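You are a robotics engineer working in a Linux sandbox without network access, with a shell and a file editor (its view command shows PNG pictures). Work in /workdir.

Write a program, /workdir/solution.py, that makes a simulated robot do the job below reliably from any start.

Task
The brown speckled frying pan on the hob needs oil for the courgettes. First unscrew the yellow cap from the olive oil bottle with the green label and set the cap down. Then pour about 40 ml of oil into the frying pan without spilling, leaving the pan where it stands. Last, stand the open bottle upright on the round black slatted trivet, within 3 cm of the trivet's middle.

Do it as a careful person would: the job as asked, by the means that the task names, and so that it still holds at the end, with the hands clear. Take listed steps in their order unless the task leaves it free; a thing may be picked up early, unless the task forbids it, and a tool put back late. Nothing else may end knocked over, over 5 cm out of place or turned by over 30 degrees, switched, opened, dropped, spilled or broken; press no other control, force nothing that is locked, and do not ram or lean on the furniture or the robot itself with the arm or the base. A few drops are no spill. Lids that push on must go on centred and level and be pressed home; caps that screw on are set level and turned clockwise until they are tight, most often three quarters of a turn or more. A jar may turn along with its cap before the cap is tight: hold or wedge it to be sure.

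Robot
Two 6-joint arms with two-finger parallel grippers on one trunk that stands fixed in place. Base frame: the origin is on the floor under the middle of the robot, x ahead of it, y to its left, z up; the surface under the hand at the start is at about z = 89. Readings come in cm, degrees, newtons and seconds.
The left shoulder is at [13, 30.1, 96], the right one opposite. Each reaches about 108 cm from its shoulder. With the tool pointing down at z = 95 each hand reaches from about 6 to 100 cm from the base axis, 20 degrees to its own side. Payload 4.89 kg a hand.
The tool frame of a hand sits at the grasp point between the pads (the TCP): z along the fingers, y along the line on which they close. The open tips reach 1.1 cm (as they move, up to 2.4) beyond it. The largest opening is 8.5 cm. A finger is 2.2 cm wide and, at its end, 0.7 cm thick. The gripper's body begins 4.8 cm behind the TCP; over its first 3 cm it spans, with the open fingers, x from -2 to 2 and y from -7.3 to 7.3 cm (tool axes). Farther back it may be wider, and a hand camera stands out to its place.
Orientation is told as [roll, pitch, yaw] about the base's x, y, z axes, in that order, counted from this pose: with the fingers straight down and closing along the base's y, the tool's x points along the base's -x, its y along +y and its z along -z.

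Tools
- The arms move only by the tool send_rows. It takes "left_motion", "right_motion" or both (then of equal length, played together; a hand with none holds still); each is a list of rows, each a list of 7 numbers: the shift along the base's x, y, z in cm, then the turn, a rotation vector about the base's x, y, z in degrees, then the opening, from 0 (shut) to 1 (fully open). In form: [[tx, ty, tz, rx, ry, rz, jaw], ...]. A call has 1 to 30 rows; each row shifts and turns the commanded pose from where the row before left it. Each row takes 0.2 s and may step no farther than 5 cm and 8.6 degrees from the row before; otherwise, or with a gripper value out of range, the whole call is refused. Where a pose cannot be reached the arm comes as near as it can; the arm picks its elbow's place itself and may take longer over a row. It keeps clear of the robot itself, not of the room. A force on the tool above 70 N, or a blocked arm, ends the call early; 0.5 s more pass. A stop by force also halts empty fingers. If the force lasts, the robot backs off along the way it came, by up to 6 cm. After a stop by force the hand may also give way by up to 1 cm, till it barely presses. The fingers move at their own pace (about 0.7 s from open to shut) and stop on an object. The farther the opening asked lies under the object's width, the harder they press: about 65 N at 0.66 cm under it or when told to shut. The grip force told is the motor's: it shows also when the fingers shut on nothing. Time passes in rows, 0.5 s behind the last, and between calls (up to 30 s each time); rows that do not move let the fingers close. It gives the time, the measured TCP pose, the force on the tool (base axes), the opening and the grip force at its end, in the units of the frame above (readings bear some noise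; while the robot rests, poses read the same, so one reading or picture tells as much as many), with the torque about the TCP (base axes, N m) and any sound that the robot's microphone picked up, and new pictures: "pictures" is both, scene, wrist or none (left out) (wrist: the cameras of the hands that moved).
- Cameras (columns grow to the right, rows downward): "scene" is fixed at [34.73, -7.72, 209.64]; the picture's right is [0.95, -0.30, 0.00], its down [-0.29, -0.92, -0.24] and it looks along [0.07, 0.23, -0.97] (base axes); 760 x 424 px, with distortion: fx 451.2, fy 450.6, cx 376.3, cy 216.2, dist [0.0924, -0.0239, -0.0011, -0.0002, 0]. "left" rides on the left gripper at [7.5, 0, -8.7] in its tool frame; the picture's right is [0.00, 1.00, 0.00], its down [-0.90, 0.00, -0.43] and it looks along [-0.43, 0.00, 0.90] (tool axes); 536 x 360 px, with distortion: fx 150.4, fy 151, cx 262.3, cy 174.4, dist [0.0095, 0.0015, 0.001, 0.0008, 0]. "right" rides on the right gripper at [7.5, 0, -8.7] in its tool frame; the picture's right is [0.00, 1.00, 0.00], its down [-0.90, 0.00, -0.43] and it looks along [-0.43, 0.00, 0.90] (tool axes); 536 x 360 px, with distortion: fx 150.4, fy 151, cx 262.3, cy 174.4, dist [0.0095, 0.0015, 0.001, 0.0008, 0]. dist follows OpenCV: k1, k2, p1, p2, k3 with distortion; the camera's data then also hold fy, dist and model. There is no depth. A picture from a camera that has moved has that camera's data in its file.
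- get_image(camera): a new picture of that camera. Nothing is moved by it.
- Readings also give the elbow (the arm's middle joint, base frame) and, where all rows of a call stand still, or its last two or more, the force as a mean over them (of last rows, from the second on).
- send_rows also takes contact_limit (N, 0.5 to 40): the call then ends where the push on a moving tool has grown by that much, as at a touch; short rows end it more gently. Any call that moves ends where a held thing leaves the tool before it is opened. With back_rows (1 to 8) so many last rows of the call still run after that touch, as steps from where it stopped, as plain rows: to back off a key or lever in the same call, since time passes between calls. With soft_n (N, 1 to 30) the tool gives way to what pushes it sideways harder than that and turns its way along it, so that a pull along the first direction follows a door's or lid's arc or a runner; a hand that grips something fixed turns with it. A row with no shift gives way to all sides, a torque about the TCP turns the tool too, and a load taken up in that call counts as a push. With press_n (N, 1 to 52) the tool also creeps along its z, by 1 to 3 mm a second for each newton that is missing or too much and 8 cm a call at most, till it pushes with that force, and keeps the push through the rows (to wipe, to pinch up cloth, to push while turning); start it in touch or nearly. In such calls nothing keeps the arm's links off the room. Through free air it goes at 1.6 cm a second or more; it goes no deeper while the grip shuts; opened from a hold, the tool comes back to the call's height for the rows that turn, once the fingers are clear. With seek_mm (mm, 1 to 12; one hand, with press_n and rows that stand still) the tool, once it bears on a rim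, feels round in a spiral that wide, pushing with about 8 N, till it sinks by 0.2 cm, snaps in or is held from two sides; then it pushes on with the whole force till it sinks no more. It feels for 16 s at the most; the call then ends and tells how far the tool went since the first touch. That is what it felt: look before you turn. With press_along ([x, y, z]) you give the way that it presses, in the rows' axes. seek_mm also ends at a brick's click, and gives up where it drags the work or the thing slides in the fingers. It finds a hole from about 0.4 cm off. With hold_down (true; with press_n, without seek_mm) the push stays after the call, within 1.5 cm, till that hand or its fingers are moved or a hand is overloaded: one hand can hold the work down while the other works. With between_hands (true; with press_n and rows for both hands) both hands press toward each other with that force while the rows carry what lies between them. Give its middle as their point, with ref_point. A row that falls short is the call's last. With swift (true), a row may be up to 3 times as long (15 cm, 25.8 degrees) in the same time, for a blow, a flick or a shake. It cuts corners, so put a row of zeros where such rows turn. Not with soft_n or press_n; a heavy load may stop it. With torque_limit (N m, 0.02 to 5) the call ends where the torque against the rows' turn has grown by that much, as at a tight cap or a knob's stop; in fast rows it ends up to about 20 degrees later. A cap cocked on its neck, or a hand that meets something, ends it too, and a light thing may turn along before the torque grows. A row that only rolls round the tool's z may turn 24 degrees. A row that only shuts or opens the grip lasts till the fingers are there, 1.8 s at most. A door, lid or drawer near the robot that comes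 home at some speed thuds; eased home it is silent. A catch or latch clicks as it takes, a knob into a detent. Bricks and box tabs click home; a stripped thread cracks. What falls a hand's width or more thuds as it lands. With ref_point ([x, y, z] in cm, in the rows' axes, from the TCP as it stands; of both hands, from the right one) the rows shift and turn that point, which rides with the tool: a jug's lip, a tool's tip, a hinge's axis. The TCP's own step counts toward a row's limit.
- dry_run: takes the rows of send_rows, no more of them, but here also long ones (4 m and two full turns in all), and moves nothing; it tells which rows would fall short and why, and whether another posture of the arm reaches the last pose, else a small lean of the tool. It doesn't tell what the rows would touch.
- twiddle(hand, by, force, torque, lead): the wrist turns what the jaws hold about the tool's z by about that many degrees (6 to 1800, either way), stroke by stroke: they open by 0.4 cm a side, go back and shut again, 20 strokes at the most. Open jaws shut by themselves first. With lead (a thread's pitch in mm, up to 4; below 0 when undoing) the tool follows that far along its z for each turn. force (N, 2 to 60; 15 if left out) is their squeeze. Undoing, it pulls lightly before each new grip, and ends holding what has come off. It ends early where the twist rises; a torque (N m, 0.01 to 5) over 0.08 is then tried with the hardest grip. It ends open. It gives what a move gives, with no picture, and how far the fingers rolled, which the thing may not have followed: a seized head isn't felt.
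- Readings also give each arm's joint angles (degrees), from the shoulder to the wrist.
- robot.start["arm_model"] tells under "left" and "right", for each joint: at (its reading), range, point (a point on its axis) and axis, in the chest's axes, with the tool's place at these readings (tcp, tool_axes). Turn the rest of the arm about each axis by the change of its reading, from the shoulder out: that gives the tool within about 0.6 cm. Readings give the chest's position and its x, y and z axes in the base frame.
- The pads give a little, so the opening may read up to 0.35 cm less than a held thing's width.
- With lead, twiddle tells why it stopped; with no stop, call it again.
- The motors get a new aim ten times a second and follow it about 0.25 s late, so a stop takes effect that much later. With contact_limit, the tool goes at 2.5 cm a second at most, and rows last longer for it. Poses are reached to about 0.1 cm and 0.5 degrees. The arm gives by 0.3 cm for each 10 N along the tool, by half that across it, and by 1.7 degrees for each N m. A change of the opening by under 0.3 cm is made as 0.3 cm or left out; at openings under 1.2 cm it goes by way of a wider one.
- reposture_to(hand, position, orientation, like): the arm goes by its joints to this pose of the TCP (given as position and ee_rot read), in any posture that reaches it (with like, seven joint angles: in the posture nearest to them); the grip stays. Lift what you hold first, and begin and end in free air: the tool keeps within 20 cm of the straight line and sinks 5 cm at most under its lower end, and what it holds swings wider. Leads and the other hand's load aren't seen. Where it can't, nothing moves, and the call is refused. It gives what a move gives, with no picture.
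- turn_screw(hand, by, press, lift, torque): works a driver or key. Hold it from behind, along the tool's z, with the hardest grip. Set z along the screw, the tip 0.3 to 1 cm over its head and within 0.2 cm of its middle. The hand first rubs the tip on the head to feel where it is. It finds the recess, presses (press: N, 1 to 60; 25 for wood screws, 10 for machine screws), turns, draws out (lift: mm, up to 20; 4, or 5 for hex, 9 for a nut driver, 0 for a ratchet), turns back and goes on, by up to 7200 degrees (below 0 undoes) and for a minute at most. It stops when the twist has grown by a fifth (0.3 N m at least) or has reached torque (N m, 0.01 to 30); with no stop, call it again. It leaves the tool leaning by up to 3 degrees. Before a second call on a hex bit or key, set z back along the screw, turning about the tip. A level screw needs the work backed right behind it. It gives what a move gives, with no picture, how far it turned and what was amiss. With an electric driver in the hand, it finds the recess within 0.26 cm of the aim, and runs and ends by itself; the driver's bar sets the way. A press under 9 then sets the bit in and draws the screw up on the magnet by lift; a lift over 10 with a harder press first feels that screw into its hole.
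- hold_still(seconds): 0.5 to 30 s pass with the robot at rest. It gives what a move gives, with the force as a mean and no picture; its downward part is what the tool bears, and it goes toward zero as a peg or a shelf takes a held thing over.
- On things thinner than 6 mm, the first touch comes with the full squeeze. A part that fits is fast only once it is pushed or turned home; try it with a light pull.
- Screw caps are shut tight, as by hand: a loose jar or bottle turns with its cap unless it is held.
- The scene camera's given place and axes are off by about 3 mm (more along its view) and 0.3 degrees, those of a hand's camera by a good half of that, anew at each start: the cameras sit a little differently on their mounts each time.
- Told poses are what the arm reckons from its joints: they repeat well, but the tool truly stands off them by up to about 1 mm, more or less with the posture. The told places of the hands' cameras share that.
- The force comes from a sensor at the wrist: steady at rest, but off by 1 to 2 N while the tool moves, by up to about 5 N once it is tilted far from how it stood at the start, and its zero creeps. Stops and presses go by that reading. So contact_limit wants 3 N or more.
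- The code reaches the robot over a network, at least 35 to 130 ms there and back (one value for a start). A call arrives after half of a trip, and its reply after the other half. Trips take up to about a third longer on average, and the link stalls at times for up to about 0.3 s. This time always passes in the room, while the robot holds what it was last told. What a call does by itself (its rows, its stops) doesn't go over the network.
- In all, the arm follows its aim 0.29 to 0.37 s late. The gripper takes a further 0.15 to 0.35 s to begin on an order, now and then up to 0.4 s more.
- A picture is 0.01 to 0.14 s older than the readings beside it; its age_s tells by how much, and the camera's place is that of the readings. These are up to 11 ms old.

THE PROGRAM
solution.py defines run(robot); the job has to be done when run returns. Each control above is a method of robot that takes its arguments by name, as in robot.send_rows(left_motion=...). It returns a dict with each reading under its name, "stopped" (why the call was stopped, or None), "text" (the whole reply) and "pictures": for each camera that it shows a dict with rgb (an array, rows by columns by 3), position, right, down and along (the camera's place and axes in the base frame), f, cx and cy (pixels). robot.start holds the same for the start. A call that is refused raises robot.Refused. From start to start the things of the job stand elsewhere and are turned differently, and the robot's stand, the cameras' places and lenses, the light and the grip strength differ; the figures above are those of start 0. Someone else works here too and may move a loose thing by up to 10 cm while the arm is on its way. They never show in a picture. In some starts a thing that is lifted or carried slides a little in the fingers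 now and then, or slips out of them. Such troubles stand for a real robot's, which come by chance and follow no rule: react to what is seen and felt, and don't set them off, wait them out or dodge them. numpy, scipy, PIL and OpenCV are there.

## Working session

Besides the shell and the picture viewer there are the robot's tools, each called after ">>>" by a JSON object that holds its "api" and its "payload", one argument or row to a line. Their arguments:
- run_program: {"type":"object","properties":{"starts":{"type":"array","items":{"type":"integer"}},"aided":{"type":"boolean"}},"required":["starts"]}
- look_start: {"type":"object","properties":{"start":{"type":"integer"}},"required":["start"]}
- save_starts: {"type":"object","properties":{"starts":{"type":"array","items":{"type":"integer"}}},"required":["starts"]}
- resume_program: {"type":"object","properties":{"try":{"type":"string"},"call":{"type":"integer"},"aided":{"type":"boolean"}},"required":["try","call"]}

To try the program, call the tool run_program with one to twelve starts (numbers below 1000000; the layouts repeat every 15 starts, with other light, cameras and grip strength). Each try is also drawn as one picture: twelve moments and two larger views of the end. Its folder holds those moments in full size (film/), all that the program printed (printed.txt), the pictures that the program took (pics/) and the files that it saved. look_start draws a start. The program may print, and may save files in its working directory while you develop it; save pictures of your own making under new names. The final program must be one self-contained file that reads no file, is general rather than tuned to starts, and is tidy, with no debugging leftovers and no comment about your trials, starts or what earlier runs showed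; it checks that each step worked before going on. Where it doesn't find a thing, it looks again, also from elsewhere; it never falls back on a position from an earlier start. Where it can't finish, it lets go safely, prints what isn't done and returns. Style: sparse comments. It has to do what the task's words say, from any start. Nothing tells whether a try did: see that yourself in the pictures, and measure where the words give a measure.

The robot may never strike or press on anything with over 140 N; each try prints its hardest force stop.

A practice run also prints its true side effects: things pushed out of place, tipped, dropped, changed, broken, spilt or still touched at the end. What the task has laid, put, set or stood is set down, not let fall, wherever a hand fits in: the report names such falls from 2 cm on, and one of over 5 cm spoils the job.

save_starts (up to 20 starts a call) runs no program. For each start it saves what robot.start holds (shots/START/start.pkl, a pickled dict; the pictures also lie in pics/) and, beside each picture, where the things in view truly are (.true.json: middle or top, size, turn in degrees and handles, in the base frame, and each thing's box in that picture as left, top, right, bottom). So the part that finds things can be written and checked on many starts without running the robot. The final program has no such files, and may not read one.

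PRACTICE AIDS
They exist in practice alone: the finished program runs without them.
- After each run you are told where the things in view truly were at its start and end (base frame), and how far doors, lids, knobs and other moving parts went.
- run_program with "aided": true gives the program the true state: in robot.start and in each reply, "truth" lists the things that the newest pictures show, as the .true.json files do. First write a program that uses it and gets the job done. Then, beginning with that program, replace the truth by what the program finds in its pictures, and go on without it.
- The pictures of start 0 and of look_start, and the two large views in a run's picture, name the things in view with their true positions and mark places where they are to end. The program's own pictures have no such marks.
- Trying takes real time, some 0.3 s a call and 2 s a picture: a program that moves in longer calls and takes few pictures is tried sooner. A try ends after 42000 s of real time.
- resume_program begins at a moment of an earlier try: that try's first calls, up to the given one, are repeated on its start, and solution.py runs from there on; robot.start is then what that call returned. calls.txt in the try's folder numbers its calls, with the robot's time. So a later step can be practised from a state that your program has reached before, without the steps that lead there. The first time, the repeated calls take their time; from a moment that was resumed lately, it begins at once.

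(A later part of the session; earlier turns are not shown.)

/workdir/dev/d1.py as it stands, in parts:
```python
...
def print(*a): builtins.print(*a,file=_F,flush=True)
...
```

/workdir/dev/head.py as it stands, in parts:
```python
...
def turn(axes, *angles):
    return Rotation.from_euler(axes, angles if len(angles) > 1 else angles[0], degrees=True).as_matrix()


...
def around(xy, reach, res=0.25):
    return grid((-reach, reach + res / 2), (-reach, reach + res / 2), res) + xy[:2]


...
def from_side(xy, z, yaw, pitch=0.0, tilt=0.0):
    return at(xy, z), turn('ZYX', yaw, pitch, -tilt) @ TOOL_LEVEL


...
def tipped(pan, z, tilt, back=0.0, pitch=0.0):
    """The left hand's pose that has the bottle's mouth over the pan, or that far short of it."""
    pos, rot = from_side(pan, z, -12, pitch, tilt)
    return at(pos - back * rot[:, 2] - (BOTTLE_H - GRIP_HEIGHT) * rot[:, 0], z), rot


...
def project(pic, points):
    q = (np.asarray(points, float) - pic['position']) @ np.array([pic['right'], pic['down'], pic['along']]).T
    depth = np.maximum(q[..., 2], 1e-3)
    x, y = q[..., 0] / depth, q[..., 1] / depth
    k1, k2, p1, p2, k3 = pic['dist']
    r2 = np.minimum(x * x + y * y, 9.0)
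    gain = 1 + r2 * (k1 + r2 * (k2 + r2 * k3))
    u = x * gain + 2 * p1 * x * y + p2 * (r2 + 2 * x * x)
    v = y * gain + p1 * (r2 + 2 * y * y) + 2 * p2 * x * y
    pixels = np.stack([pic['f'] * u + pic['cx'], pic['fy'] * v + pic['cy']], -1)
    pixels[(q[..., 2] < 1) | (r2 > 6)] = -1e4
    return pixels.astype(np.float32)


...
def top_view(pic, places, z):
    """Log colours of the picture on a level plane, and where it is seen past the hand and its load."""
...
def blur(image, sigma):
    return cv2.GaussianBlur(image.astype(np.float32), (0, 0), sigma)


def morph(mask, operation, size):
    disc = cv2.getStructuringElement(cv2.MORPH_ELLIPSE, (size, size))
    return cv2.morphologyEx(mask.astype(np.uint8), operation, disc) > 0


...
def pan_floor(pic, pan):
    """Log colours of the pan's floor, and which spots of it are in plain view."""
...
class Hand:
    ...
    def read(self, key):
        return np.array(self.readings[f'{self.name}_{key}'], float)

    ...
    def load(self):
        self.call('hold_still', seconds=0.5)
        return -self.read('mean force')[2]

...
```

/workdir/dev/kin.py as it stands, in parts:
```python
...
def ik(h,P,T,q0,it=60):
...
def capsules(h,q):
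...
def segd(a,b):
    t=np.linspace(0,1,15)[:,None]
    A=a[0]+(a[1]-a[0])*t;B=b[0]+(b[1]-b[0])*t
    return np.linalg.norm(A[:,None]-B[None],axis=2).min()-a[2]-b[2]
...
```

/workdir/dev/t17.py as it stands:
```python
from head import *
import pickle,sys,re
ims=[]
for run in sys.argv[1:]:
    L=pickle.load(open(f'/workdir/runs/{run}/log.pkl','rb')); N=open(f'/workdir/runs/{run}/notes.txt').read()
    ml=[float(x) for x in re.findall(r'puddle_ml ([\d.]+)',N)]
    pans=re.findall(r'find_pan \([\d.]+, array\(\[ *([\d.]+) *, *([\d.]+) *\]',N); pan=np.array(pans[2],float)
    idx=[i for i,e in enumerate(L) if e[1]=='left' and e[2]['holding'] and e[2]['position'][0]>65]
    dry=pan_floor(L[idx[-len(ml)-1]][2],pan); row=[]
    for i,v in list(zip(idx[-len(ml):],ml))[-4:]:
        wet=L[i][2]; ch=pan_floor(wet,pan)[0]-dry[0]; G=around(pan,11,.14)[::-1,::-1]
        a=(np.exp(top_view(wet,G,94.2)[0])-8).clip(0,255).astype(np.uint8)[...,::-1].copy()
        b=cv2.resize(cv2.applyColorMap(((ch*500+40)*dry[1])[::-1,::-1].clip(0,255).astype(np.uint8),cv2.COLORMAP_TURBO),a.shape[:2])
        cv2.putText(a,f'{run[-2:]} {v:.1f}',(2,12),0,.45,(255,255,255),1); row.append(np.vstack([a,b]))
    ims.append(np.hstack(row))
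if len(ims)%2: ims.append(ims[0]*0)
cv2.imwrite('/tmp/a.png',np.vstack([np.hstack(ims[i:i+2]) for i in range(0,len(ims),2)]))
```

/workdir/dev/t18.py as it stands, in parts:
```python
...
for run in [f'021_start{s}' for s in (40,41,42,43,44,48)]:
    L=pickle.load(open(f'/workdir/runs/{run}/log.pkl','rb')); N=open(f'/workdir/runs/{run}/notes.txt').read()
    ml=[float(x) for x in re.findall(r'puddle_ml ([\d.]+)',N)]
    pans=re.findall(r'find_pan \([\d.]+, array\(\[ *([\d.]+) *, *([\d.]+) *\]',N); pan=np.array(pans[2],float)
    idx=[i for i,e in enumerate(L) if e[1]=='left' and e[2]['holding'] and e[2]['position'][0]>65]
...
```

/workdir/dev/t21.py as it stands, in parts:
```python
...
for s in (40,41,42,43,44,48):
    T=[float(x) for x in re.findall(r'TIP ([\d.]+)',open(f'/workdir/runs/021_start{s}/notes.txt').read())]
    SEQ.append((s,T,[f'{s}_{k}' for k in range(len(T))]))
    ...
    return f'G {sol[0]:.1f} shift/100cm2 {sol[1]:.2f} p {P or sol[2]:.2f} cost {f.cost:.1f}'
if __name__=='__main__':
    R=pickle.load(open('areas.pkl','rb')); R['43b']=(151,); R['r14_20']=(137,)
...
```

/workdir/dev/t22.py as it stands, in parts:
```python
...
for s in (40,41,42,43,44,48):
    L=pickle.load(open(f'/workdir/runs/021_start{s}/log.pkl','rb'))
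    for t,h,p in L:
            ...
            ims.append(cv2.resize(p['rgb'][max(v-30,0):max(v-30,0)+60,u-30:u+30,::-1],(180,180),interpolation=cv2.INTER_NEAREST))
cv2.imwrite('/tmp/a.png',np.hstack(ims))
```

>>> {"api": "run_program", "payload": {
  "starts": [40,41,42,43,44,48],
  "aided": true
}}

```text
start 40: the program ran to its end; ended at 250 s after 126 calls; force stops 0; side effects: none; picture: runs/023_start40/film.png
truly, at the start (base frame, cm): olive oil bottle middle [49.2, 34.7, 102.9], turned 67.0 degrees; frying pan middle [90.6, 48.0, 97.2], turned 159.0 degrees; trivet top [40.3, -2.2, 90.8], turned -98.0 degrees; lid middle [49.2, 34.7, 116.1], turned 67.0 degrees; trivet middle [40.3, -2.2, 89.9], turned -98.0 degrees; yellow gas valve middle [52.0, 60.8, 116.8], turned to 0.0 degrees (shut 0.0, open 90.0); front right knob middle [60.4, 5.4, 91.7], turned to 0.0 degrees (shut 0.0, open 170.0); back right knob middle [60.4, 13.4, 91.7], turned to 0.0 degrees (shut 0.0, open 170.0)
truly, at the end (base frame, cm): olive oil bottle middle [40.2, -2.2, 104.7], turned -39.0 degrees; frying pan middle [90.6, 48.0, 97.2], turned 159.0 degrees; trivet middle [40.3, -2.2, 89.9], turned -98.0 degrees; oven temperature dial middle [26.7, 4.4, 79.6], turned to 0.0 degrees (shut 0.0, open 260.0); lid middle [41.9, -18.6, 90.0], turned 157.0 degrees; front right knob middle [60.4, 5.4, 91.7], turned to 0.0 degrees (shut 0.0, open 170.0); straight courgette middle [43.6, -34.9, 91.5], turned -90.0 degrees; back right knob middle [60.4, 13.4, 91.7], turned to 0.0 degrees (shut 0.0, open 170.0); courgette slice middle [62.2, -32.9, 93.2], turned 167.0 degrees; middle knob middle [60.4, 21.4, 91.7], turned to 0.0 degrees (shut 0.0, open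 170.0); courgette slice middle [64.6, -32.2, 92.7], turned -118.0 degrees; courgette slice middle [64.1, -35.2, 92.2], turned -133.0 degrees; courgette slice middle [66.7, -31.5, 92.6], turned -128.0 degrees; courgette slice middle [63.2, -37.9, 91.3], turned -73.0 degrees; courgette slice middle [67.5, -31.4, 92.5], turned -128.0 degrees; courgette slice middle [64.8, -39.5, 91.9], turned -83.0 degrees
truly, parts that move: yellow gas valve turns from 0 (shut) to 90 (open) degrees: 0 at the start, 0 to 0 on the way, 0 at the end; front right knob turns from 0 (shut) to 170 (open) degrees: 0 at the start, 0 to 0 on the way, 0 at the end; back right knob turns from 0 (shut) to 170 (open) degrees: 0 at the start, 0 to 0 on the way, 0 at the end; hood light switch slides from 0 (shut) to 20 (open) mm: 20 at the start, 20 to 20 on the way, 20 at the end; hood fan switch slides from 0 (shut) to 20 (open) mm: 0 at the start, 0 to 0 on the way, 0 at the end; back left knob turns from 0 (shut) to 170 (open) degrees: 0 at the start, 0 to 0 on the way, 0 at the end; front left knob turns from 0 (shut) to 170 (open) degrees: 0 at the start, 0 to 0 on the way, 0 at the end; middle knob turns from 0 (shut) to 170 (open) degrees: 0 at the start, 0 to 0 on the way, 0 at the end
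fault set 40
slip at lift 1
Poured about 43 ml.
The bottle stands about 0.4 cm from the middle of the trivet.

start 41: the program ran to its end; ended at 304 s after 158 calls; force stops 0; side effects: none; picture: runs/023_start41/film.png
truly, at the start (base frame, cm): olive oil bottle middle [40.5, 34.5, 102.9], turned -75.0 degrees; frying pan middle [95.6, 43.0, 97.2], turned 159.0 degrees; trivet top [52.6, -1.4, 90.8], turned -72.0 degrees; lid middle [40.5, 34.5, 116.1], turned -75.0 degrees; straight courgette middle [48.6, -39.9, 91.5], turned -90.0 degrees; courgette slice middle [69.6, -37.2, 92.7], turned -118.0 degrees; courgette slice middle [71.7, -36.4, 92.6], turned -128.0 degrees; courgette slice middle [69.1, -40.2, 92.2], turned -133.0 degrees; courgette slice middle [72.5, -36.4, 92.5], turned -128.0 degrees; courgette slice middle [68.2, -42.9, 91.3], turned -73.0 degrees; yellow gas valve middle [57.0, 55.9, 116.8], turned to 0.0 degrees (shut 0.0, open 90.0); courgette slice middle [69.8, -44.5, 91.9], turned -83.0 degrees; courgette slice middle [75.2, -36.0, 91.6], turned 162.0 degrees; courgette slice middle [70.5, -47.3, 91.9], turned -33.0 degrees; courgette slice middle [76.0, -43.0, 93.2], turned -111.0 degrees; courgette slice middle [75.9, -39.8, 91.6], turned 86.0 degrees
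truly, at the end (base frame, cm): olive oil bottle middle [52.4, -2.6, 104.7], turned -175.0 degrees; frying pan middle [95.6, 43.0, 97.2], turned 159.0 degrees; trivet top [52.6, -1.4, 90.8], turned -72.0 degrees; trivet middle [52.6, -1.4, 89.9], turned -72.0 degrees; lid middle [41.8, -20.0, 90.0], turned 12.0 degrees; oven temperature dial middle [31.7, -0.6, 79.6], turned to 0.0 degrees (shut 0.0, open 260.0); front right knob middle [65.4, 0.4, 91.7], turned to 0.0 degrees (shut 0.0, open 170.0); back right knob middle [65.4, 8.4, 91.7], turned to 0.0 degrees (shut 0.0, open 170.0); middle knob middle [65.4, 16.4, 91.7], turned to 0.0 degrees (shut 0.0, open 170.0); back left knob middle [65.4, 24.4, 91.7], turned to 0.0 degrees (shut 0.0, open 170.0); courgette slice middle [69.6, -37.2, 92.7], turned -118.0 degrees; straight courgette middle [48.6, -39.9, 91.5], turned -90.0 degrees; courgette slice middle [71.7, -36.4, 92.6], turned -128.0 degrees; courgette slice middle [72.5, -36.4, 92.5], turned -128.0 degrees; courgette slice middle [69.1, -40.2, 92.2], turned -133.0 degrees; courgette slice middle [68.2, -42.9, 91.3], turned -73.0 degrees
truly, parts that move: yellow gas valve turns from 0 (shut) to 90 (open) degrees: 0 at the start, 0 to 0 on the way, 0 at the end; front left knob turns from 0 (shut) to 170 (open) degrees: 0 at the start, 0 to 0 on the way, 0 at the end; back left knob turns from 0 (shut) to 170 (open) degrees: 0 at the start, 0 to 0 on the way, 0 at the end; middle knob turns from 0 (shut) to 170 (open) degrees: 0 at the start, 0 to 0 on the way, 0 at the end; back right knob turns from 0 (shut) to 170 (open) degrees: 0 at the start, 0 to 0 on the way, 0 at the end; oven mode dial turns from 0 (shut) to 270 (open) degrees: 0 at the start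, 0 to 0 on the way, 0 at the end; front right knob turns from 0 (shut) to 170 (open) degrees: 0 at the start, 0 to 0 on the way, 0 at the end; oven temperature dial turns from 0 (shut) to 260 (open) degrees: 0 at the start, 0 to 0 on the way, 0 at the end
fault set 41
slip at lift 2
Poured about 44 ml.
The bottle stands about 0.0 cm from the middle of the trivet.

start 42: the program ran to its end; ended at 267 s after 112 calls; force stops 0; side effects: none; picture: runs/023_start42/film.png
truly, at the start (base frame, cm): olive oil bottle middle [43.9, 36.9, 102.9], turned -5.0 degrees; frying pan middle [90.6, 43.0, 97.2], turned 159.0 degrees; trivet top [47.8, -10.8, 90.8], turned 145.0 degrees; lid middle [43.9, 36.9, 116.1], turned -5.0 degrees; yellow gas valve middle [52.0, 55.9, 116.8], turned to 0.0 degrees (shut 0.0, open 90.0)
truly, at the end (base frame, cm): olive oil bottle middle [47.1, -10.6, 104.7], turned -132.0 degrees; frying pan middle [90.6, 43.0, 97.2], turned 159.0 degrees; trivet middle [47.8, -10.8, 89.9], turned 145.0 degrees; lid middle [39.9, -22.3, 90.0], turned 12.0 degrees; front right knob middle [60.4, 0.4, 91.7], turned to 0.0 degrees (shut 0.0, open 170.0); oven temperature dial middle [26.7, -0.6, 79.6], turned to 0.0 degrees (shut 0.0, open 260.0); back right knob middle [60.4, 8.4, 91.7], turned to 0.0 degrees (shut 0.0, open 170.0); middle knob middle [60.4, 16.4, 91.7], turned to 0.0 degrees (shut 0.0, open 170.0); courgette slice middle [64.6, -37.2, 92.7], turned -118.0 degrees; straight courgette middle [43.6, -39.9, 91.5], turned -90.0 degrees; courgette slice middle [64.1, -40.2, 92.2], turned -133.0 degrees; courgette slice middle [66.7, -36.4, 92.6], turned -128.0 degrees; courgette slice middle [67.5, -36.4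, 92.5], turned -128.0 degrees; courgette slice middle [63.2, -42.9, 91.3], turned -73.0 degrees; courgette slice middle [64.8, -44.5, 91.9], turned -83.0 degrees; courgette slice middle [65.5, -47.3, 91.9], turned -33.0 degrees
truly, parts that move: yellow gas valve turns from 0 (shut) to 90 (open) degrees: 0 at the start, 0 to 0 on the way, 0 at the end; hood light switch slides from 0 (shut) to 20 (open) mm: 20 at the start, 20 to 20 on the way, 20 at the end; front left knob turns from 0 (shut) to 170 (open) degrees: 0 at the start, 0 to 0 on the way, 0 at the end; back left knob turns from 0 (shut) to 170 (open) degrees: 0 at the start, 0 to 0 on the way, 0 at the end; hood fan switch slides from 0 (shut) to 20 (open) mm: 0 at the start, 0 to 0 on the way, 0 at the end; middle knob turns from 0 (shut) to 170 (open) degrees: 0 at the start, 0 to 0 on the way, 0 at the end; back right knob turns from 0 (shut) to 170 (open) degrees: 0 at the start, 0 to 0 on the way, 0 at the end; front right knob turns from 0 (shut) to 170 (open) degrees: 0 at the start, 0 to 0 on the way, 0 at the end
fault set 42
Poured about 47 ml.
The bottle stands about 0.6 cm from the middle of the trivet.

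start 43: the program ran to its end; ended at 223 s after 104 calls; force stops 0; side effects: olive oil/cap on the floor; picture: runs/023_start43/film.png
truly, at the start (base frame, cm): olive oil bottle middle [47.9, 37.2, 102.9], turned -104.0 degrees; frying pan middle [95.6, 48.0, 97.2], turned 159.0 degrees; trivet top [52.2, 2.7, 90.8], turned -74.0 degrees; lid middle [47.9, 37.2, 116.1], turned -104.0 degrees; trivet middle [52.2, 2.7, 89.9], turned -74.0 degrees; yellow gas valve middle [57.0, 60.8, 116.8], turned to 0.0 degrees (shut 0.0, open 90.0)
truly, at the end (base frame, cm): olive oil bottle middle [52.4, 2.4, 104.7], turned 153.0 degrees; frying pan middle [95.6, 48.0, 97.2], turned 159.0 degrees; trivet top [52.2, 2.7, 90.8], turned -74.0 degrees; trivet middle [52.2, 2.7, 89.9], turned -74.0 degrees; oven temperature dial middle [31.7, 4.4, 79.6], turned to 0.0 degrees (shut 0.0, open 260.0); front right knob middle [65.4, 5.4, 91.7], turned to 0.0 degrees (shut 0.0, open 170.0); back right knob middle [65.4, 13.4, 91.7], turned to 0.0 degrees (shut 0.0, open 170.0); middle knob middle [65.4, 21.4, 91.7], turned to 0.0 degrees (shut 0.0, open 170.0); straight courgette middle [48.6, -34.9, 91.5], turned -90.0 degrees; courgette slice middle [69.6, -32.2, 92.7], turned -118.0 degrees; back left knob middle [65.4, 29.4, 91.7], turned to 0.0 degrees (shut 0.0, open 170.0); courgette slice middle [71.7, -31.5, 92.6], turned -128.0 degrees; courgette slice middle [69.1, -35.2, 92.2], turned -133.0 degrees; courgette slice middle [72.5, -31.4, 92.5], turned -128.0 degrees; courgette slice middle [68.2, -37.9, 91.3], turned -73.0 degrees; courgette slice middle [75.2, -31.0, 91.6], turned 162.0 degrees
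truly, parts that move: yellow gas valve turns from 0 (shut) to 90 (open) degrees: 0 at the start, 0 to 0 on the way, 0 at the end; back left knob turns from 0 (shut) to 170 (open) degrees: 0 at the start, 0 to 0 on the way, 0 at the end; front left knob turns from 0 (shut) to 170 (open) degrees: 0 at the start, 0 to 0 on the way, 0 at the end; middle knob turns from 0 (shut) to 170 (open) degrees: 0 at the start, 0 to 0 on the way, 0 at the end; back right knob turns from 0 (shut) to 170 (open) degrees: 0 at the start, 0 to 0 on the way, 0 at the end; front right knob turns from 0 (shut) to 170 (open) degrees: 0 at the start, 0 to 0 on the way, 0 at the end; oven mode dial turns from 0 (shut) to 270 (open) degrees: 0 at the start, 0 to 0 on the way, 0 at the end; oven temperature dial turns from 0 (shut) to 260 (open) degrees: 0 at the start, 0 to 0 on the way, 0 at the end
fault set 43
The cap slipped from the fingers and could not be picked up again.
Poured about 39 ml.
The bottle stands about 0.7 cm from the middle of the trivet.

start 44: the program ran to its end; ended at 206 s after 99 calls; force stops 0; side effects: none; picture: runs/023_start44/film.png
truly, at the start (base frame, cm): olive oil bottle middle [26.9, 36.4, 102.9], turned -130.0 degrees; frying pan middle [85.6, 43.0, 97.2], turned 159.0 degrees; trivet top [34.3, -4.0, 90.8], turned 154.0 degrees; lid middle [26.9, 36.4, 116.1], turned -130.0 degrees; yellow gas valve middle [47.0, 55.9, 116.8], turned to 0.0 degrees (shut 0.0, open 90.0); straight courgette middle [38.6, -39.9, 91.5], turned -90.0 degrees; front left knob middle [55.4, 32.4, 91.7], turned to 0.0 degrees (shut 0.0, open 170.0)
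truly, at the end (base frame, cm): olive oil bottle middle [34.7, -4.7, 104.7], turned 120.0 degrees; frying pan middle [85.6, 43.0, 97.2], turned 159.0 degrees; trivet top [34.3, -4.0, 90.8], turned 154.0 degrees; trivet middle [34.3, -4.0, 89.9], turned 154.0 degrees; oven temperature dial middle [21.7, -0.6, 79.6], turned to 0.0 degrees (shut 0.0, open 260.0); lid middle [41.6, -20.6, 90.0], turned -41.0 degrees; front right knob middle [55.4, 0.4, 91.7], turned to 0.0 degrees (shut 0.0, open 170.0); back right knob middle [55.4, 8.4, 91.7], turned to 0.0 degrees (shut 0.0, open 170.0); straight courgette middle [38.6, -39.9, 91.5], turned -90.0 degrees; middle knob middle [55.4, 16.4, 91.7], turned to 0.0 degrees (shut 0.0, open 170.0); courgette slice middle [59.6, -37.2, 92.7], turned -118.0 degrees; courgette slice middle [59.1, -40.2, 92.2], turned -133.0 degrees; courgette slice middle [61.7, -36.4, 92.6], turned -128.0 degrees; back left knob middle [55.4, 24.4, 91.7], turned to 0.0 degrees (shut 0.0, open 170.0); oven mode dial middle [21.7, 33.4, 79.6], turned to 0.0 degrees (shut 0.0, open 270.0); courgette slice middle [62.5, -36.4, 92.5], turned -128.0 degrees
truly, parts that move: yellow gas valve turns from 0 (shut) to 90 (open) degrees: 0 at the start, 0 to 0 on the way, 0 at the end; front left knob turns from 0 (shut) to 170 (open) degrees: 0 at the start, 0 to 0 on the way, 0 at the end; back left knob turns from 0 (shut) to 170 (open) degrees: 0 at the start, 0 to 0 on the way, 0 at the end; middle knob turns from 0 (shut) to 170 (open) degrees: 0 at the start, 0 to 0 on the way, 0 at the end; back right knob turns from 0 (shut) to 170 (open) degrees: 0 at the start, 0 to 0 on the way, 0 at the end; front right knob turns from 0 (shut) to 170 (open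) degrees: 0 at the start, 0 to 0 on the way, 0 at the end; oven mode dial turns from 0 (shut) to 270 (open) degrees: 0 at the start, 0 to 0 on the way, 0 at the end; oven temperature dial turns from 0 (shut) to 260 (open) degrees: 0 at the start, 0 to 0 on the way, 0 at the end
fault set 44
Poured about 40 ml.
The bottle stands about 0.0 cm from the middle of the trivet.

start 48: the program ran to its end; ended at 154 s after 65 calls; force stops 0; side effects: none; picture: runs/023_start48/film.png
truly, at the start (base frame, cm): olive oil bottle middle [37.4, 38.2, 102.9], turned 85.0 degrees; frying pan middle [90.6, 43.0, 97.2], turned 159.0 degrees; trivet top [42.1, -5.7, 90.8], turned -130.0 degrees; lid middle [37.4, 38.2, 116.1], turned 85.0 degrees; yellow gas valve middle [52.0, 55.9, 116.8], turned to 0.0 degrees (shut 0.0, open 90.0); courgette slice middle [64.6, -37.2, 92.7], turned -118.0 degrees; straight courgette middle [43.6, -39.9, 91.5], turned -90.0 degrees; courgette slice middle [66.7, -36.4, 92.6], turned -128.0 degrees; courgette slice middle [64.1, -40.2, 92.2], turned -133.0 degrees; courgette slice middle [67.5, -36.4, 92.5], turned -128.0 degrees; courgette slice middle [63.2, -42.9, 91.3], turned -73.0 degrees; courgette slice middle [70.2, -36.0, 91.6], turned 162.0 degrees; courgette slice middle [64.8, -44.5, 91.9], turned -83.0 degrees; courgette slice middle [71.0, -43.0, 93.2], turned -111.0 degrees; courgette slice middle [72.0, -40.6, 92.7], turned -110.0 degrees; courgette slice middle [71.6, -41.6, 92.9], turned -110.0 degrees
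truly, at the end (base frame, cm): olive oil bottle middle [47.2, 9.1, 102.9], turned -5.0 degrees; frying pan middle [90.6, 43.0, 97.2], turned 159.0 degrees; trivet top [42.1, -5.7, 90.8], turned -130.0 degrees; trivet middle [42.1, -5.7, 89.9], turned -130.0 degrees; back right knob middle [60.4, 8.4, 91.7], turned to 0.0 degrees (shut 0.0, open 170.0); oven temperature dial middle [26.7, -0.6, 79.6], turned to 0.0 degrees (shut 0.0, open 260.0); middle knob middle [60.4, 16.4, 91.7], turned to 0.0 degrees (shut 0.0, open 170.0); front right knob middle [60.4, 0.4, 91.7], turned to 0.0 degrees (shut 0.0, open 170.0); back left knob middle [60.4, 24.4, 91.7], turned to 0.0 degrees (shut 0.0, open 170.0); lid middle [42.2, -19.6, 90.0], turned 171.0 degrees; oven mode dial middle [26.7, 33.4, 79.6], turned to 0.0 degrees (shut 0.0, open 270.0); front left knob middle [60.4, 32.4, 91.7], turned to 0.0 degrees (shut 0.0, open 170.0); straight courgette middle [43.6, -39.9, 91.5], turned -90.0 degrees; steel lid middle [76.3, -5.8, 103.8], turned -90.0 degrees; steel pot middle [76.3, -5.8, 97.7], turned -87.0 degrees; courgette slice middle [64.6, -37.2, 92.7], turned -118.0 degrees
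truly, parts that move: yellow gas valve turns from 0 (shut) to 90 (open) degrees: 0 at the start, 0 to 0 on the way, 0 at the end; hood light switch slides from 0 (shut) to 20 (open) mm: 20 at the start, 20 to 20 on the way, 20 at the end; front left knob turns from 0 (shut) to 170 (open) degrees: 0 at the start, 0 to 0 on the way, 0 at the end; back left knob turns from 0 (shut) to 170 (open) degrees: 0 at the start, 0 to 0 on the way, 0 at the end; hood fan switch slides from 0 (shut) to 20 (open) mm: 0 at the start, 0 to 0 on the way, 0 at the end; middle knob turns from 0 (shut) to 170 (open) degrees: 0 at the start, 0 to 0 on the way, 0 at the end; back right knob turns from 0 (shut) to 170 (open) degrees: 0 at the start, 0 to 0 on the way, 0 at the end; front right knob turns from 0 (shut) to 170 (open) degrees: 0 at the start, 0 to 0 on the way, 0 at the end
fault set 48
Stopped: the left hand did not get through (stopped in row 8 (left hand): the arm was blocked (forearm on something outside); the commanded pose is now the measured one). Not done: pour the oil; stand the bottle on the trivet.
```

```bash
cd /workdir; cat dev/head.py dev/job.py > solution.py; for s in 40 41 42 43 44; do echo "== $s"; grep -a "TIP\|puddle_ml" runs/023_start$s/notes.txt | awk '{printf "%s %.1f; ", $1, $2}'; echo; done; tail -12 runs/023_start48/notes.txt | cut -c1-170; grep -a "find_pan" runs/023_start48/notes.txt;  grep -a -B3 -A3 "find_pan" runs/023_start40/notes.txt | sed -n 8,30p | cut -c1-130; cd dev; python3 t17.py 023_start4{0,1,2,3,4} 2>&1 | tail -1
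```

```text
== 40
TIP 84.0; puddle_ml 0.0; TIP 86.0; puddle_ml 0.0; TIP 88.0; puddle_ml 0.0; TIP 90.0; puddle_ml 0.0; TIP 92.0; puddle_ml 7.9; TIP 93.7; puddle_ml 27.6; TIP 92.7; puddle_ml 33.8; TIP 92.8; puddle_ml 33.2; TIP 93.4; puddle_ml 43.0; 
== 41
TIP 84.0; puddle_ml 0.0; TIP 86.0; puddle_ml 0.0; TIP 88.0; puddle_ml 0.0; TIP 90.0; puddle_ml 0.0; TIP 92.0; puddle_ml 7.3; TIP 93.8; puddle_ml 33.5; TIP 91.9; puddle_ml 37.3; TIP 91.8; puddle_ml 43.6; 
== 42
TIP 84.0; puddle_ml 0.0; TIP 86.0; puddle_ml 0.0; TIP 88.0; puddle_ml 0.0; TIP 90.0; puddle_ml 0.0; TIP 92.0; puddle_ml 10.5; TIP 93.3; puddle_ml 25.9; TIP 92.8; puddle_ml 36.7; TIP 92.0; puddle_ml 47.3; 
== 43
TIP 84.0; puddle_ml 0.0; TIP 86.0; puddle_ml 0.0; TIP 88.0; puddle_ml 0.0; TIP 90.0; puddle_ml 0.0; TIP 92.0; puddle_ml 22.0; TIP 91.2; puddle_ml 25.9; TIP 92.0; puddle_ml 39.1; 
== 44
TIP 84.0; puddle_ml 0.0; TIP 86.0; puddle_ml 0.0; TIP 88.0; puddle_ml 0.0; TIP 90.0; puddle_ml 3.8; TIP 92.3; puddle_ml 30.6; TIP 90.7; puddle_ml 39.9; 
125.9 left send_rows [47.1, 9.13, 108.03] [-39.7, 89.9, 135.7] F [1.0, 0.4, -7.2] w 7.51 
127.0 left hold_still [47.1, 9.12, 108.02] [-41.3, 90.0, 134.1] F [1.0, 0.37, -7.32] w 7.51 
128.1 left hold_still [47.1, 9.13, 108.02] [-41.8, 90.0, 133.7] F [1.0, 0.36, -7.32] w 7.51 
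132.6 left send_rows [75.76, 30.62, 121.01] [-59.2, 89.9, 108.9] F [0.5, 0.4, -7.2] w 7.51 
134.8 left send_rows [76.49, 34.22, 117.17] [80.2, 49.9, -109.4] F [1.4, 0.7, -7.1] w 7.51 stopped in row 8 (left hand): the arm was blocked (forearm on somethin
136.5 right send_rows [37.99, -35.93, 128.02] [0.6, 0.4, 0.4] F [-0.7, -0.9, 0.5] w 8.52 
141.2 left send_rows [52.05, 14.34, 117.95] [84.1, 90.0, -94.9] F [1.1, 0.3, -7.1] w 7.51 
143.3 left send_rows [47.12, 9.14, 107.85] [-82.3, 90.0, 93.0] F [1.1, 0.0, -6.8] w 7.51 
144.4 left hold_still [47.14, 9.15, 107.85] [-64.8, 89.9, 110.6] F [1.3, -0.03, -6.67] w 7.51 
150.7 left send_rows [47.19, 9.07, 100.0] [-89.6, 89.9, 85.8] F [1.1, 0.1, -4.1] w 7.51 stopped in row 28 (left hand): the force on the tool changed by as muc
151.9 left send_rows [47.19, 9.08, 100.01] [-94.1, 89.9, 81.3] F [1.0, 0.4, 0.8] w 8.52 
154.3 left send_rows [37.18, 9.94, 100.0] [-90.0, 89.9, 85.4] F [1.5, 0.5, -0.1] w 8.52 
   find_pan (0.6471908, array([100.75,  39.75]))
--
153.1 left hold_still [47.84, 9.74, 107.99] [-72.9, 89.7, 103.5] F [0.3, -1.14, -2.22] w 7.36 
158.0 left send_rows [85.53, 21.73, 120.98] [-121.0, 89.8, 47.2] F [-0.5, -0.9, -1.4] w 7.36 
160.3 left send_rows [86.75, 27.24, 116.04] [79.9, 39.8, -108.5] F [0.1, -1.3, -1.7] w 7.36 
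   find_pan (0.9170315, array([100.25,  44.75]))
161.9 left send_rows [83.52, 35.06, 115.94] [79.7, 39.2, -108.6] F [0.4, -1.8, -2.0] w 7.36 
   find_pan (0.8699496, array([100.25,  45.25]))
   find_pan (0.8699496, array([100.25,  45.25]))
163.0 left send_rows [83.58, 35.74, 116.1] [79.7, 39.3, -108.7] F [0.3, -1.2, -2.1] w 7.36 
   find_pan (0.9119176, array([100.25,  45.25]))
TIP 84
169.0 left send_rows [83.43, 35.69, 115.92] [79.2, 39.5, -109.0] F [0.3, -1.5, -2.3] w 7.36 
169.9 left send_rows [83.5, 35.61, 116.03] [79.9, 39.9, -108.6] F [0.0, -0.7, -1.9] w 7.36 
   find_pan (0.9033649, array([100.25,  45.25]))
   puddle_ml 0.0
TIP 86
175.9 left send_rows [83.59, 35.73, 115.91] [79.6, 39.2, -108.4] F [0.8, -0.7, -1.8] w 7.36 
176.8 left send_rows [83.5, 35.63, 116.05] [79.6, 39.6, -108.8] F [-0.1, -1.1, -2.3] w 7.36 
   find_pan (0.9111943, array([100.25,  45.25]))
   puddle_ml 0.0
TIP 88
182.8 left send_rows [83.44, 35.66, 116.0] [79.7, 39.7, -108.7] F [0.7, -0.8, -2.2] w 7.36 
183.8 left send_rows [83.56, 35.62, 115.93] [79.7, 39.6, -108.7] F [0.2, -0.9, -1.9] w 7.36 
ValueError: operands could not be broadcast together with shapes (111,111,3) (111,111) 
```

View /workdir/runs/023_start48/film.png

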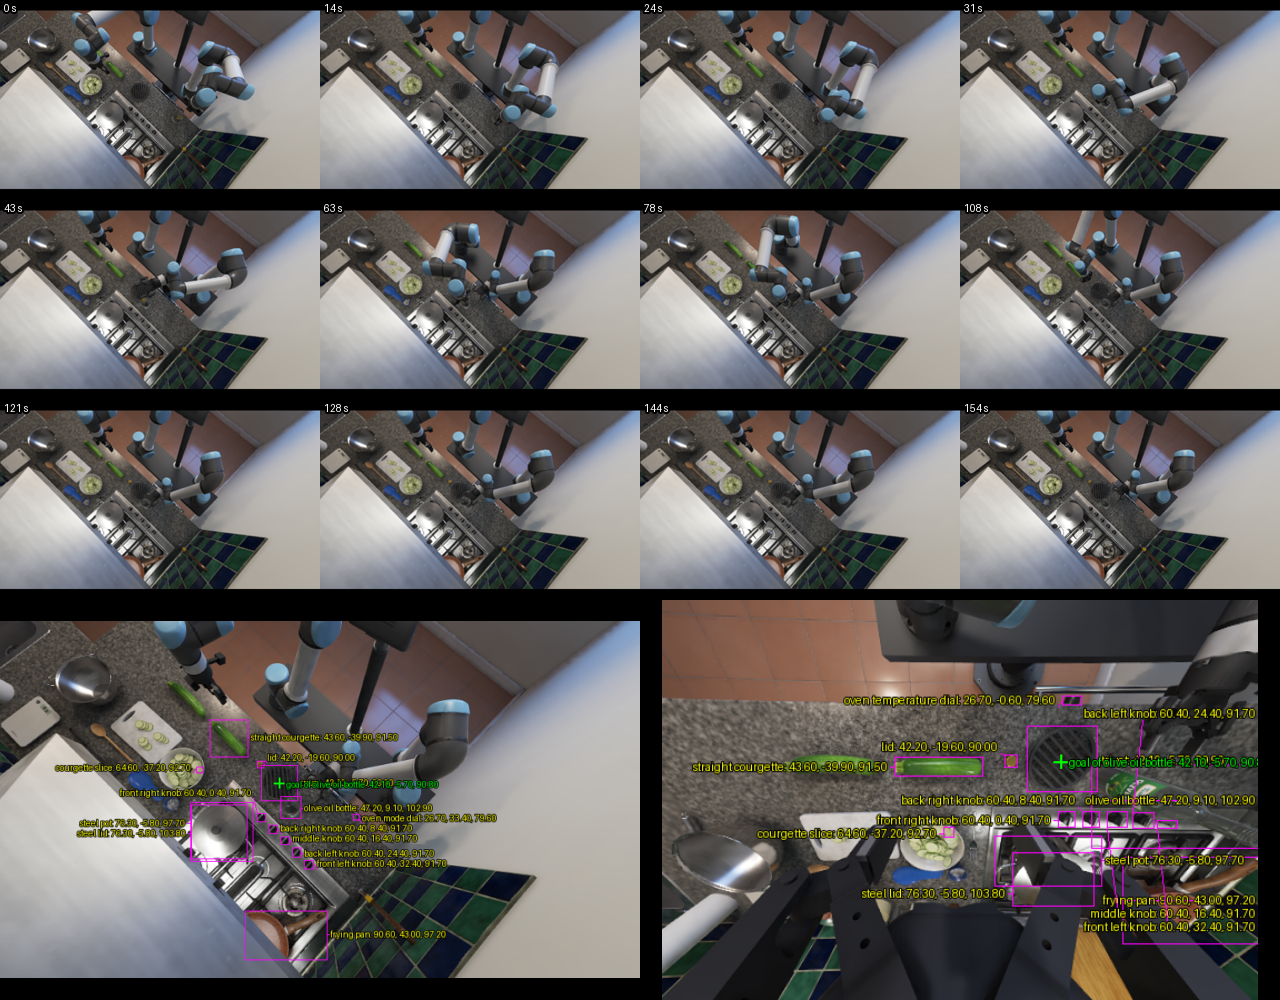

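```bash
cd /workdir/dev; cat > t24.py <<'E'
from head import *
import pickle,sys,re
rows=[]
for run in sys.argv[1:]:
    L=pickle.load(open(f'/workdir/runs/{run}/log.pkl','rb')); N=open(f'/workdir/runs/{run}/notes.txt').read()
    ml=[float(x) for x in re.findall(r'puddle_ml ([\d.]+)',N)]
    pans=re.findall(r'find_pan \([\d.]+, array\(\[ *([\d.]+) *, *([\d.]+) *\]',N[:N.index('TIP')]); pan=np.array(pans[-2],float)
    idx=[i for i,e in enumerate(L) if e[1]=='left' and e[2]['holding'] and e[2]['position'][0]>65]
    dry=L[idx[-len(ml)-1]][2]; row=[]
    for i,v in list(zip(idx[-len(ml):],ml))[-4:]:
        G=around(pan,11,.14)[::-1,::-1]; a=top_view(L[i][2],G,94.2)[0]; ch=blur(a-top_view(dry,G,94.2)[0],1.8)[...,0]
        b=cv2.applyColorMap(((ch-np.percentile(ch,75))*600+190).clip(0,255).astype(np.uint8),cv2.COLORMAP_TURBO)
        cv2.putText(b,f'{run[-2:]} {v:.1f}',(2,12),0,.45,(0,0,0),1); row.append(b)
    rows.append(np.hstack(row))
if len(rows)%2: rows.append(rows[0]*0)
cv2.imwrite('/tmp/a.png',np.vstack([np.hstack(rows[i:i+2]) for i in range(0,len(rows),2)]))
E
python3 t24.py 023_start4{0,1,2,3,4}; cat kin.py | head -70
```

```text
import numpy as np, pickle
from scipy.spatial.transform import Rotation as Rot
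S=pickle.load(open('/workdir/shots/0/start.pkl','rb'))
CH=np.array([0,0,96.])
R0=np.diag([-1.,1,-1])
def rv(v): return Rot.from_rotvec(np.radians(v)).as_matrix()
def fk(h,q,full=False):
    m=S['arm_model'][h]; R=np.eye(3); t=np.zeros(3); pts=[];axs=[]
    for j in range(7):
        a=np.array(m['axis'][j],float); p=np.array(m['point'][j],float)
        pts.append(R@p+t+CH); axs.append(R@a)
        if not a.any(): continue
        Rj=rv(a/np.linalg.norm(a)*(q[j]-m['at'][j]))
        t=t+R@(p-Rj@p); R=R@Rj
    P=R@np.array(m['tcp'])+t+CH; T=R@np.array(m['tool_axes']).T
    return (P,T,np.array(pts),np.array(axs)) if full else (P,T)
def ik(h,P,T,q0,it=60):
    q=np.array(q0,float); idx=[0,1,3,4,5,6]
    for _ in range(it):
        p,t,pts,axs=fk(h,q,True)
        e=np.r_[np.asarray(P)-p,30*Rot.from_matrix(T@t.T).as_rotvec()]
        if np.linalg.norm(e)<1e-3: break
        J=np.array([np.r_[np.cross(axs[j],p-pts[j]),30*axs[j]] for j in idx]).T
        d=np.degrees(J.T@np.linalg.solve(J@J.T+0.5*np.eye(6),e))
        q[idx]+=d/max(1,np.abs(d).max()/15)
    rng=np.array(S['arm_model'][h]['range'])
    ok=np.linalg.norm(e)<0.05 and (q>=rng[:,0]-1e-6).all() and (q<=rng[:,1]+1e-6).all()
    return q,ok
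def capsules(h,q):
    P,T,p,a=fk(h,q,True)
    inn=(p[1]-p[0])/13.8
    el=p[3]+inn*13.1
    w2=(p[6]-T[:,2]*10-p[5])/10
    wc=p[5]+w2*10
    return {'base':(p[0]-[0,0,16],p[0]+[0,0,1],6.5),'sh':(p[0],p[1]+inn*1.5,6.5),'upper':(p[1],el,5.5),'elbow':(el+inn*1.5,p[3]+inn*0.5,6.3),'fore':(p[3],p[4],4.2),
     'w1':(p[4]-inn*1.5,p[5],4.2),'w2':(p[5]-w2*2,wc,4.2),'w3':(wc-T[:,2]*2,P-T[:,2]*9,4.2),
     'jaw':(P-T[:,2]*5+T[:,1]*5.3,P-T[:,2]*5-T[:,1]*5.3,2.3),'tipa':(P-T[:,2]*4+T[:,1]*5,P+T[:,1]*4.7,1.1),'tipb':(P-T[:,2]*4-T[:,1]*5,P-T[:,1]*4.7,1.1),'cam':(P-T[:,2]*11+T[:,0]*4,P-T[:,2]*10+T[:,0]*8,2.8)}
def segd(a,b):
    t=np.linspace(0,1,15)[:,None]
    A=a[0]+(a[1]-a[0])*t;B=b[0]+(b[1]-b[0])*t
    return np.linalg.norm(A[:,None]-B[None],axis=2).min()-a[2]-b[2]
MAST=(np.array([-3.,0,80]),np.array([-5.,0,150]),3.0)
HEAD=(np.array([-6.,-5,153]),np.array([-6.,5,153]),7.0)
def report(h,q):
    c=capsules(h,q)
    ymax=max((max(v[0][1],v[1][1])+v[2],k) for k,v in c.items())
    selfd=min((segd(c[a],c[b]),a,b) for a in('base','sh','upper') for b in('w2','w3','jaw','cam'))
    mast=min((min(segd(MAST,v),segd(HEAD,v)),k) for k,v in c.items())
    hood=min((max(67-max(v[0][0],v[1][0])-v[2],160-max(v[0][2],v[1][2])-v[2]),k) for k,v in c.items())
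    return f"q={np.round(q).astype(int).tolist()} ymax={ymax[0]:.0f}{ymax[1]} self={selfd[0]:.0f}{selfd[1]}-{selfd[2]} mast={mast[0]:.0f}{mast[1]} hood={hood[0]:.0f}"
def side(yaw,roll=0,pitch=0):
    return rv([0,0,yaw])@rv([0,pitch,0])@rv([roll,0,0])@np.array([[0,0,1.],[0,-1,0],[1,0,0]])
def top(yaw): return rv([0,0,yaw])@R0
def between(ql,qr):
    a=capsules('left',ql);b=capsules('right',qr)
    return min((round(segd(a[i],b[j]),1),i,j) for i in a for j in b)
QS=[35,-10,0,140,40,-90,0]
```

View /tmp/a.png

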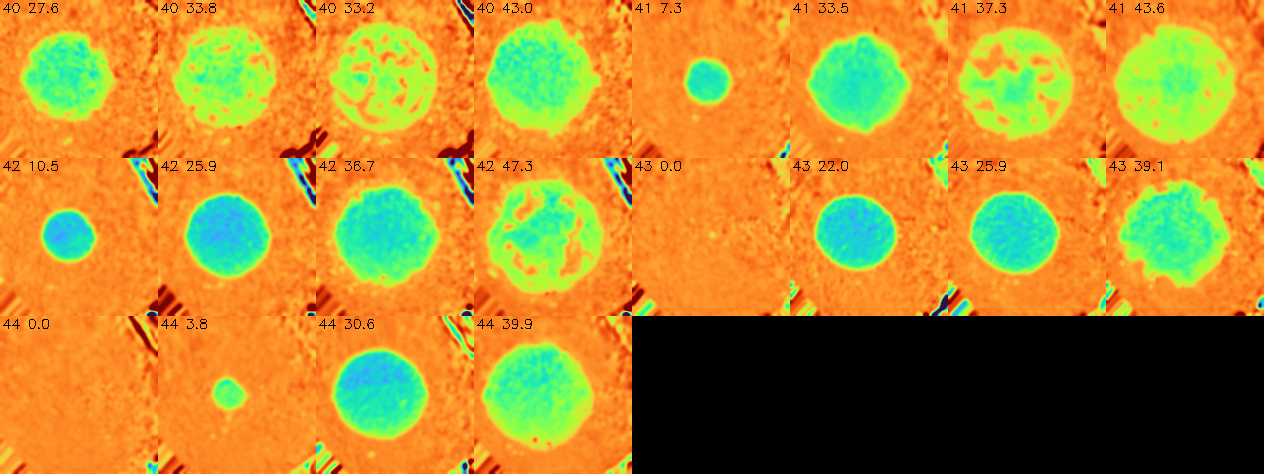

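```bash
cd /workdir/dev; cat > t25.py <<'E'
from head import *
import pickle,re,os,sys
from scipy.optimize import least_squares
def load(run):
    L=pickle.load(open(f'/workdir/runs/{run}/log.pkl','rb')); N=open(f'/workdir/runs/{run}/notes.txt').read()
    T=[float(x) for x in re.findall(r'TIP ([\d.]+)',N)]
    pans=re.findall(r'find_pan \([\d.]+, array\(\[ *([\d.]+) *, *([\d.]+) *\]',N[:N.index('TIP')]); pan=np.array(pans[-2],float)
    idx=[i for i,e in enumerate(L) if e[1]=='left' and e[2]['holding'] and e[2]['position'][0]>65]
    d,pl=pan_floor(L[idx[-len(T)-1]][2],pan)
    return run,T,[pan_floor(L[i][2],pan)[0]-d for i in idx[-len(T):]],pl
RUNS=[f'021_start{s}' for s in (40,41,42,43,44,48)]+[f'023_start{s}' for s in (40,41,42,43,44)]
if not os.path.exists('seq.pkl'): pickle.dump([load(r) for r in RUNS],open('seq.pkl','wb'))
SEQ=pickle.load(open('seq.pkl','rb'))
def est(ch,plain,thr=None,reach=41,blend=0.,yt=.1):
    red,green,blue=ch.transpose(2,0,1)
    yellow,bare=morph(plain&(green-blue>yt),cv2.MORPH_OPEN,5),plain&(green-blue<.05)
    if not yellow.any(): return 0.
    ref=np.median(red[bare]) if thr is None else np.percentile(red[bare],70)
    dark=red<((ref+np.median(red[yellow]))/2 if thr is None else ref-thr)
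    wet=yellow|morph(plain&dark&morph(yellow,cv2.MORPH_DILATE,reach),cv2.MORPH_OPEN,3)
    hull=cv2.fillConvexPoly(np.zeros(wet.shape,np.uint8),cv2.convexHull(cv2.findNonZero(wet.astype(np.uint8))),1)
    edge=np.argwhere(morph(hull,cv2.MORPH_GRADIENT,3)&morph(plain,cv2.MORPH_ERODE,7))*.2
    x,y,rest=np.linalg.lstsq(np.column_stack([2*edge,np.ones(len(edge))]),(edge**2).sum(1),rcond=None)[0]
    return np.pi*(x*x+y*y+rest)*.24*(wet.sum()/((hull>0)&plain).sum())**blend
def fit(V,show=False):
    def res(x,show=False):
        r=[]
        for k,(n,T,_,_) in enumerate(SEQ):
            v=0;pr=[]
            for t,m in zip(T,V[k]):
                v+=x[0]*max(t-x[3+k]-v*x[1]/100,0)**x[2]; r.append((v-m)/(1.5+.04*m)); pr.append(v)
            if show: print('  ',n,f'{x[3+k]:.1f}',*[f'{t:.1f}:{m:.0f}/{p:.0f}' for t,m,p in zip(T,V[k],pr) if m or p>.5])
        return r
    f=least_squares(res,[5.5,2,1.3]+[89.5]*len(SEQ)); res(f.x,show)
    return f'G {f.x[0]:.1f} ml/deg {100/f.x[1]:.0f} p {f.x[2]:.2f} cost {f.cost:.1f}'
if __name__=='__main__':
    for v in ((None,41,0),(None,61,0),(.06,41,0),(.06,61,0),(.075,61,0),(.075,61,.5),(.06,61,.5),(.06,61,1),(.05,61,.5)):
        V=[[est(c,pl,*v) for c in C] for _,_,C,pl in SEQ]; print(v,fit(V,v==(.06,61,.5)),'compact',round(V[1][5],1),round(V[10][4],1))
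E
python3 t25.py
cat > t26.py <<'E'
from kin import *
import head as H
def clear(P,T,wall_y,valve,q0=[10,10,0,90,40,-90,50]):
    q=np.array([37,-12,0,99,-4,-107,0.]); p0,T0=H.from_side((62,P[1]-5),121,-5); q,ok=ik('left',p0,T0,q,200); q,ok=ik('left',P,T,q,200)
    c=capsules('left',q); pipe=(np.array([valve[0],valve[1],100]),np.array([valve[0],valve[1],135]),0)
    return ok,{k:(round(wall_y-max(c[k][0][1],c[k][1][1])-c[k][2],1),round(segd(c[k],pipe),1)) for k in('elbow','fore','w1','w2')},c['fore'][0].round(),c['fore'][1].round()
print('blocked',clear(np.array([76.49,34.22,117.17]),H.turn('xyz',80.2,49.9,-109.4)@H.TOOL_DOWN,61,(52,55.9)))
for dx in (0,5,10):
  for dy in (0,5):
    pan=np.array([94.5+dx,39.6+dy]); print(dx,dy,'look',clear(*H.tipped(pan,116,50,back=13,pitch=8),61+dy,(47+dx,55.9+dy))[:2],'pour',clear(*H.tipped(pan,108.5,92),61+dy,(47+dx,55.9+dy))[1]['fore'],'back',clear(*H.tipped(pan,121,35,back=22,pitch=15),61+dy,(47+dx,55.9+dy))[1]['fore'])
E
python3 t26.py | sed 's/np.float64//g'
```

```text
(None, 41, 0) G 0.6 ml/deg 49 p 2.51 cost 14.5 compact 24.7 30.6
(None, 61, 0) G 0.4 ml/deg 52 p 2.70 cost 15.3 compact 24.7 30.6
(0.06, 41, 0) G 1.2 ml/deg 46 p 2.18 cost 16.1 compact 25.6 31.1
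(0.06, 61, 0) G 0.4 ml/deg 50 p 2.64 cost 15.1 compact 25.6 31.1
(0.075, 61, 0) G 0.4 ml/deg 48 p 2.73 cost 13.2 compact 25.1 30.7
(0.075, 61, 0.5) G 0.3 ml/deg 42 p 2.89 cost 18.4 compact 24.8 30.4
   021_start40 89.5 92.0:6/4 93.8:21/20 94.2:37/38 93.6:46/47
   021_start41 89.2 92.0:4/5 93.9:25/27 93.7:43/40
   021_start42 88.9 92.0:9/7 93.4:24/25 93.4:38/39 93.1:48/48
   021_start43 87.9 90.0:2/2 92.0:21/18 92.2:29/32 93.0:51/51
   021_start44 87.6 90.0:4/3 91.9:18/20 92.5:38/40 91.6:52/47
   021_start48 89.2 92.0:5/5 93.8:26/26 94.1:46/45
   023_start40 89.2 92.0:8/5 93.7:28/24 92.7:33/30 92.8:31/36 93.4:43/45
   023_start41 88.7 90.0:0/1 92.0:8/9 93.8:34/35 91.9:36/38 91.8:46/41
   023_start42 88.7 90.0:0/1 92.0:11/9 93.3:26/28 92.8:37/38 92.0:42/41
   023_start43 87.7 90.0:0/3 92.0:23/20 91.2:26/27 92.0:39/39
   023_start44 87.2 90.0:4/5 92.3:31/32 90.7:40/37
(0.06, 61, 0.5) G 0.3 ml/deg 46 p 2.90 cost 16.6 compact 25.4 30.8
(0.06, 61, 1) G 0.2 ml/deg 42 p 3.11 cost 27.3 compact 25.1 30.6
(0.05, 61, 0.5) G 0.3 ml/deg 46 p 2.87 cost 16.8 compact 25.9 31.4
blocked (np.True_, {'elbow': ((12.1), (34.1)), 'fore': ((5.0), (-0.0)), 'w1': ((3.5), (-1.3)), 'w2': ((17.3), (12.4))}, array([ 14.,  43., 138.]), array([ 51.,  52., 130.]))
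0 0 look (np.True_, {'elbow': ((12.5), (27.6)), 'fore': ((9.0), (4.8)), 'w1': ((7.5), (5.4)), 'w2': ((21.6), (18.0))}) pour ((15.7), (10.7)) back ((3.6), (-0.0))
0 5 look (np.True_, {'elbow': ((16.6), (29.8)), 'fore': ((9.1), (5.2)), 'w1': ((7.7), (4.5)), 'w2': ((21.4), (18.0))}) pour ((15.9), (12.3)) back ((3.7), (1.0))
5 0 look (np.True_, {'elbow': ((12.1), (27.5)), 'fore': ((9.0), (4.8)), 'w1': ((7.5), (5.5)), 'w2': ((21.6), (18.0))}) pour ((15.7), (10.8)) back ((3.6), (-0.3))
5 5 look (np.True_, {'elbow': ((15.8), (29.5)), 'fore': ((9.1), (5.2)), 'w1': ((7.6), (4.7)), 'w2': ((21.4), (18.0))}) pour ((15.9), (12.2)) back ((3.7), (0.6))
10 0 look (np.True_, {'elbow': ((11.7), (27.6)), 'fore': ((9.0), (4.7)), 'w1': ((7.5), (5.6)), 'w2': ((21.6), (18.0))}) pour ((15.7), (10.7)) back ((3.6), (-0.4))
10 5 look (np.True_, {'elbow': ((15.1), (29.4)), 'fore': ((9.1), (5.1)), 'w1': ((7.6), (4.8)), 'w2': ((21.5), (18.0))}) pour ((15.9), (12.1)) back ((3.6), (0.3))
```

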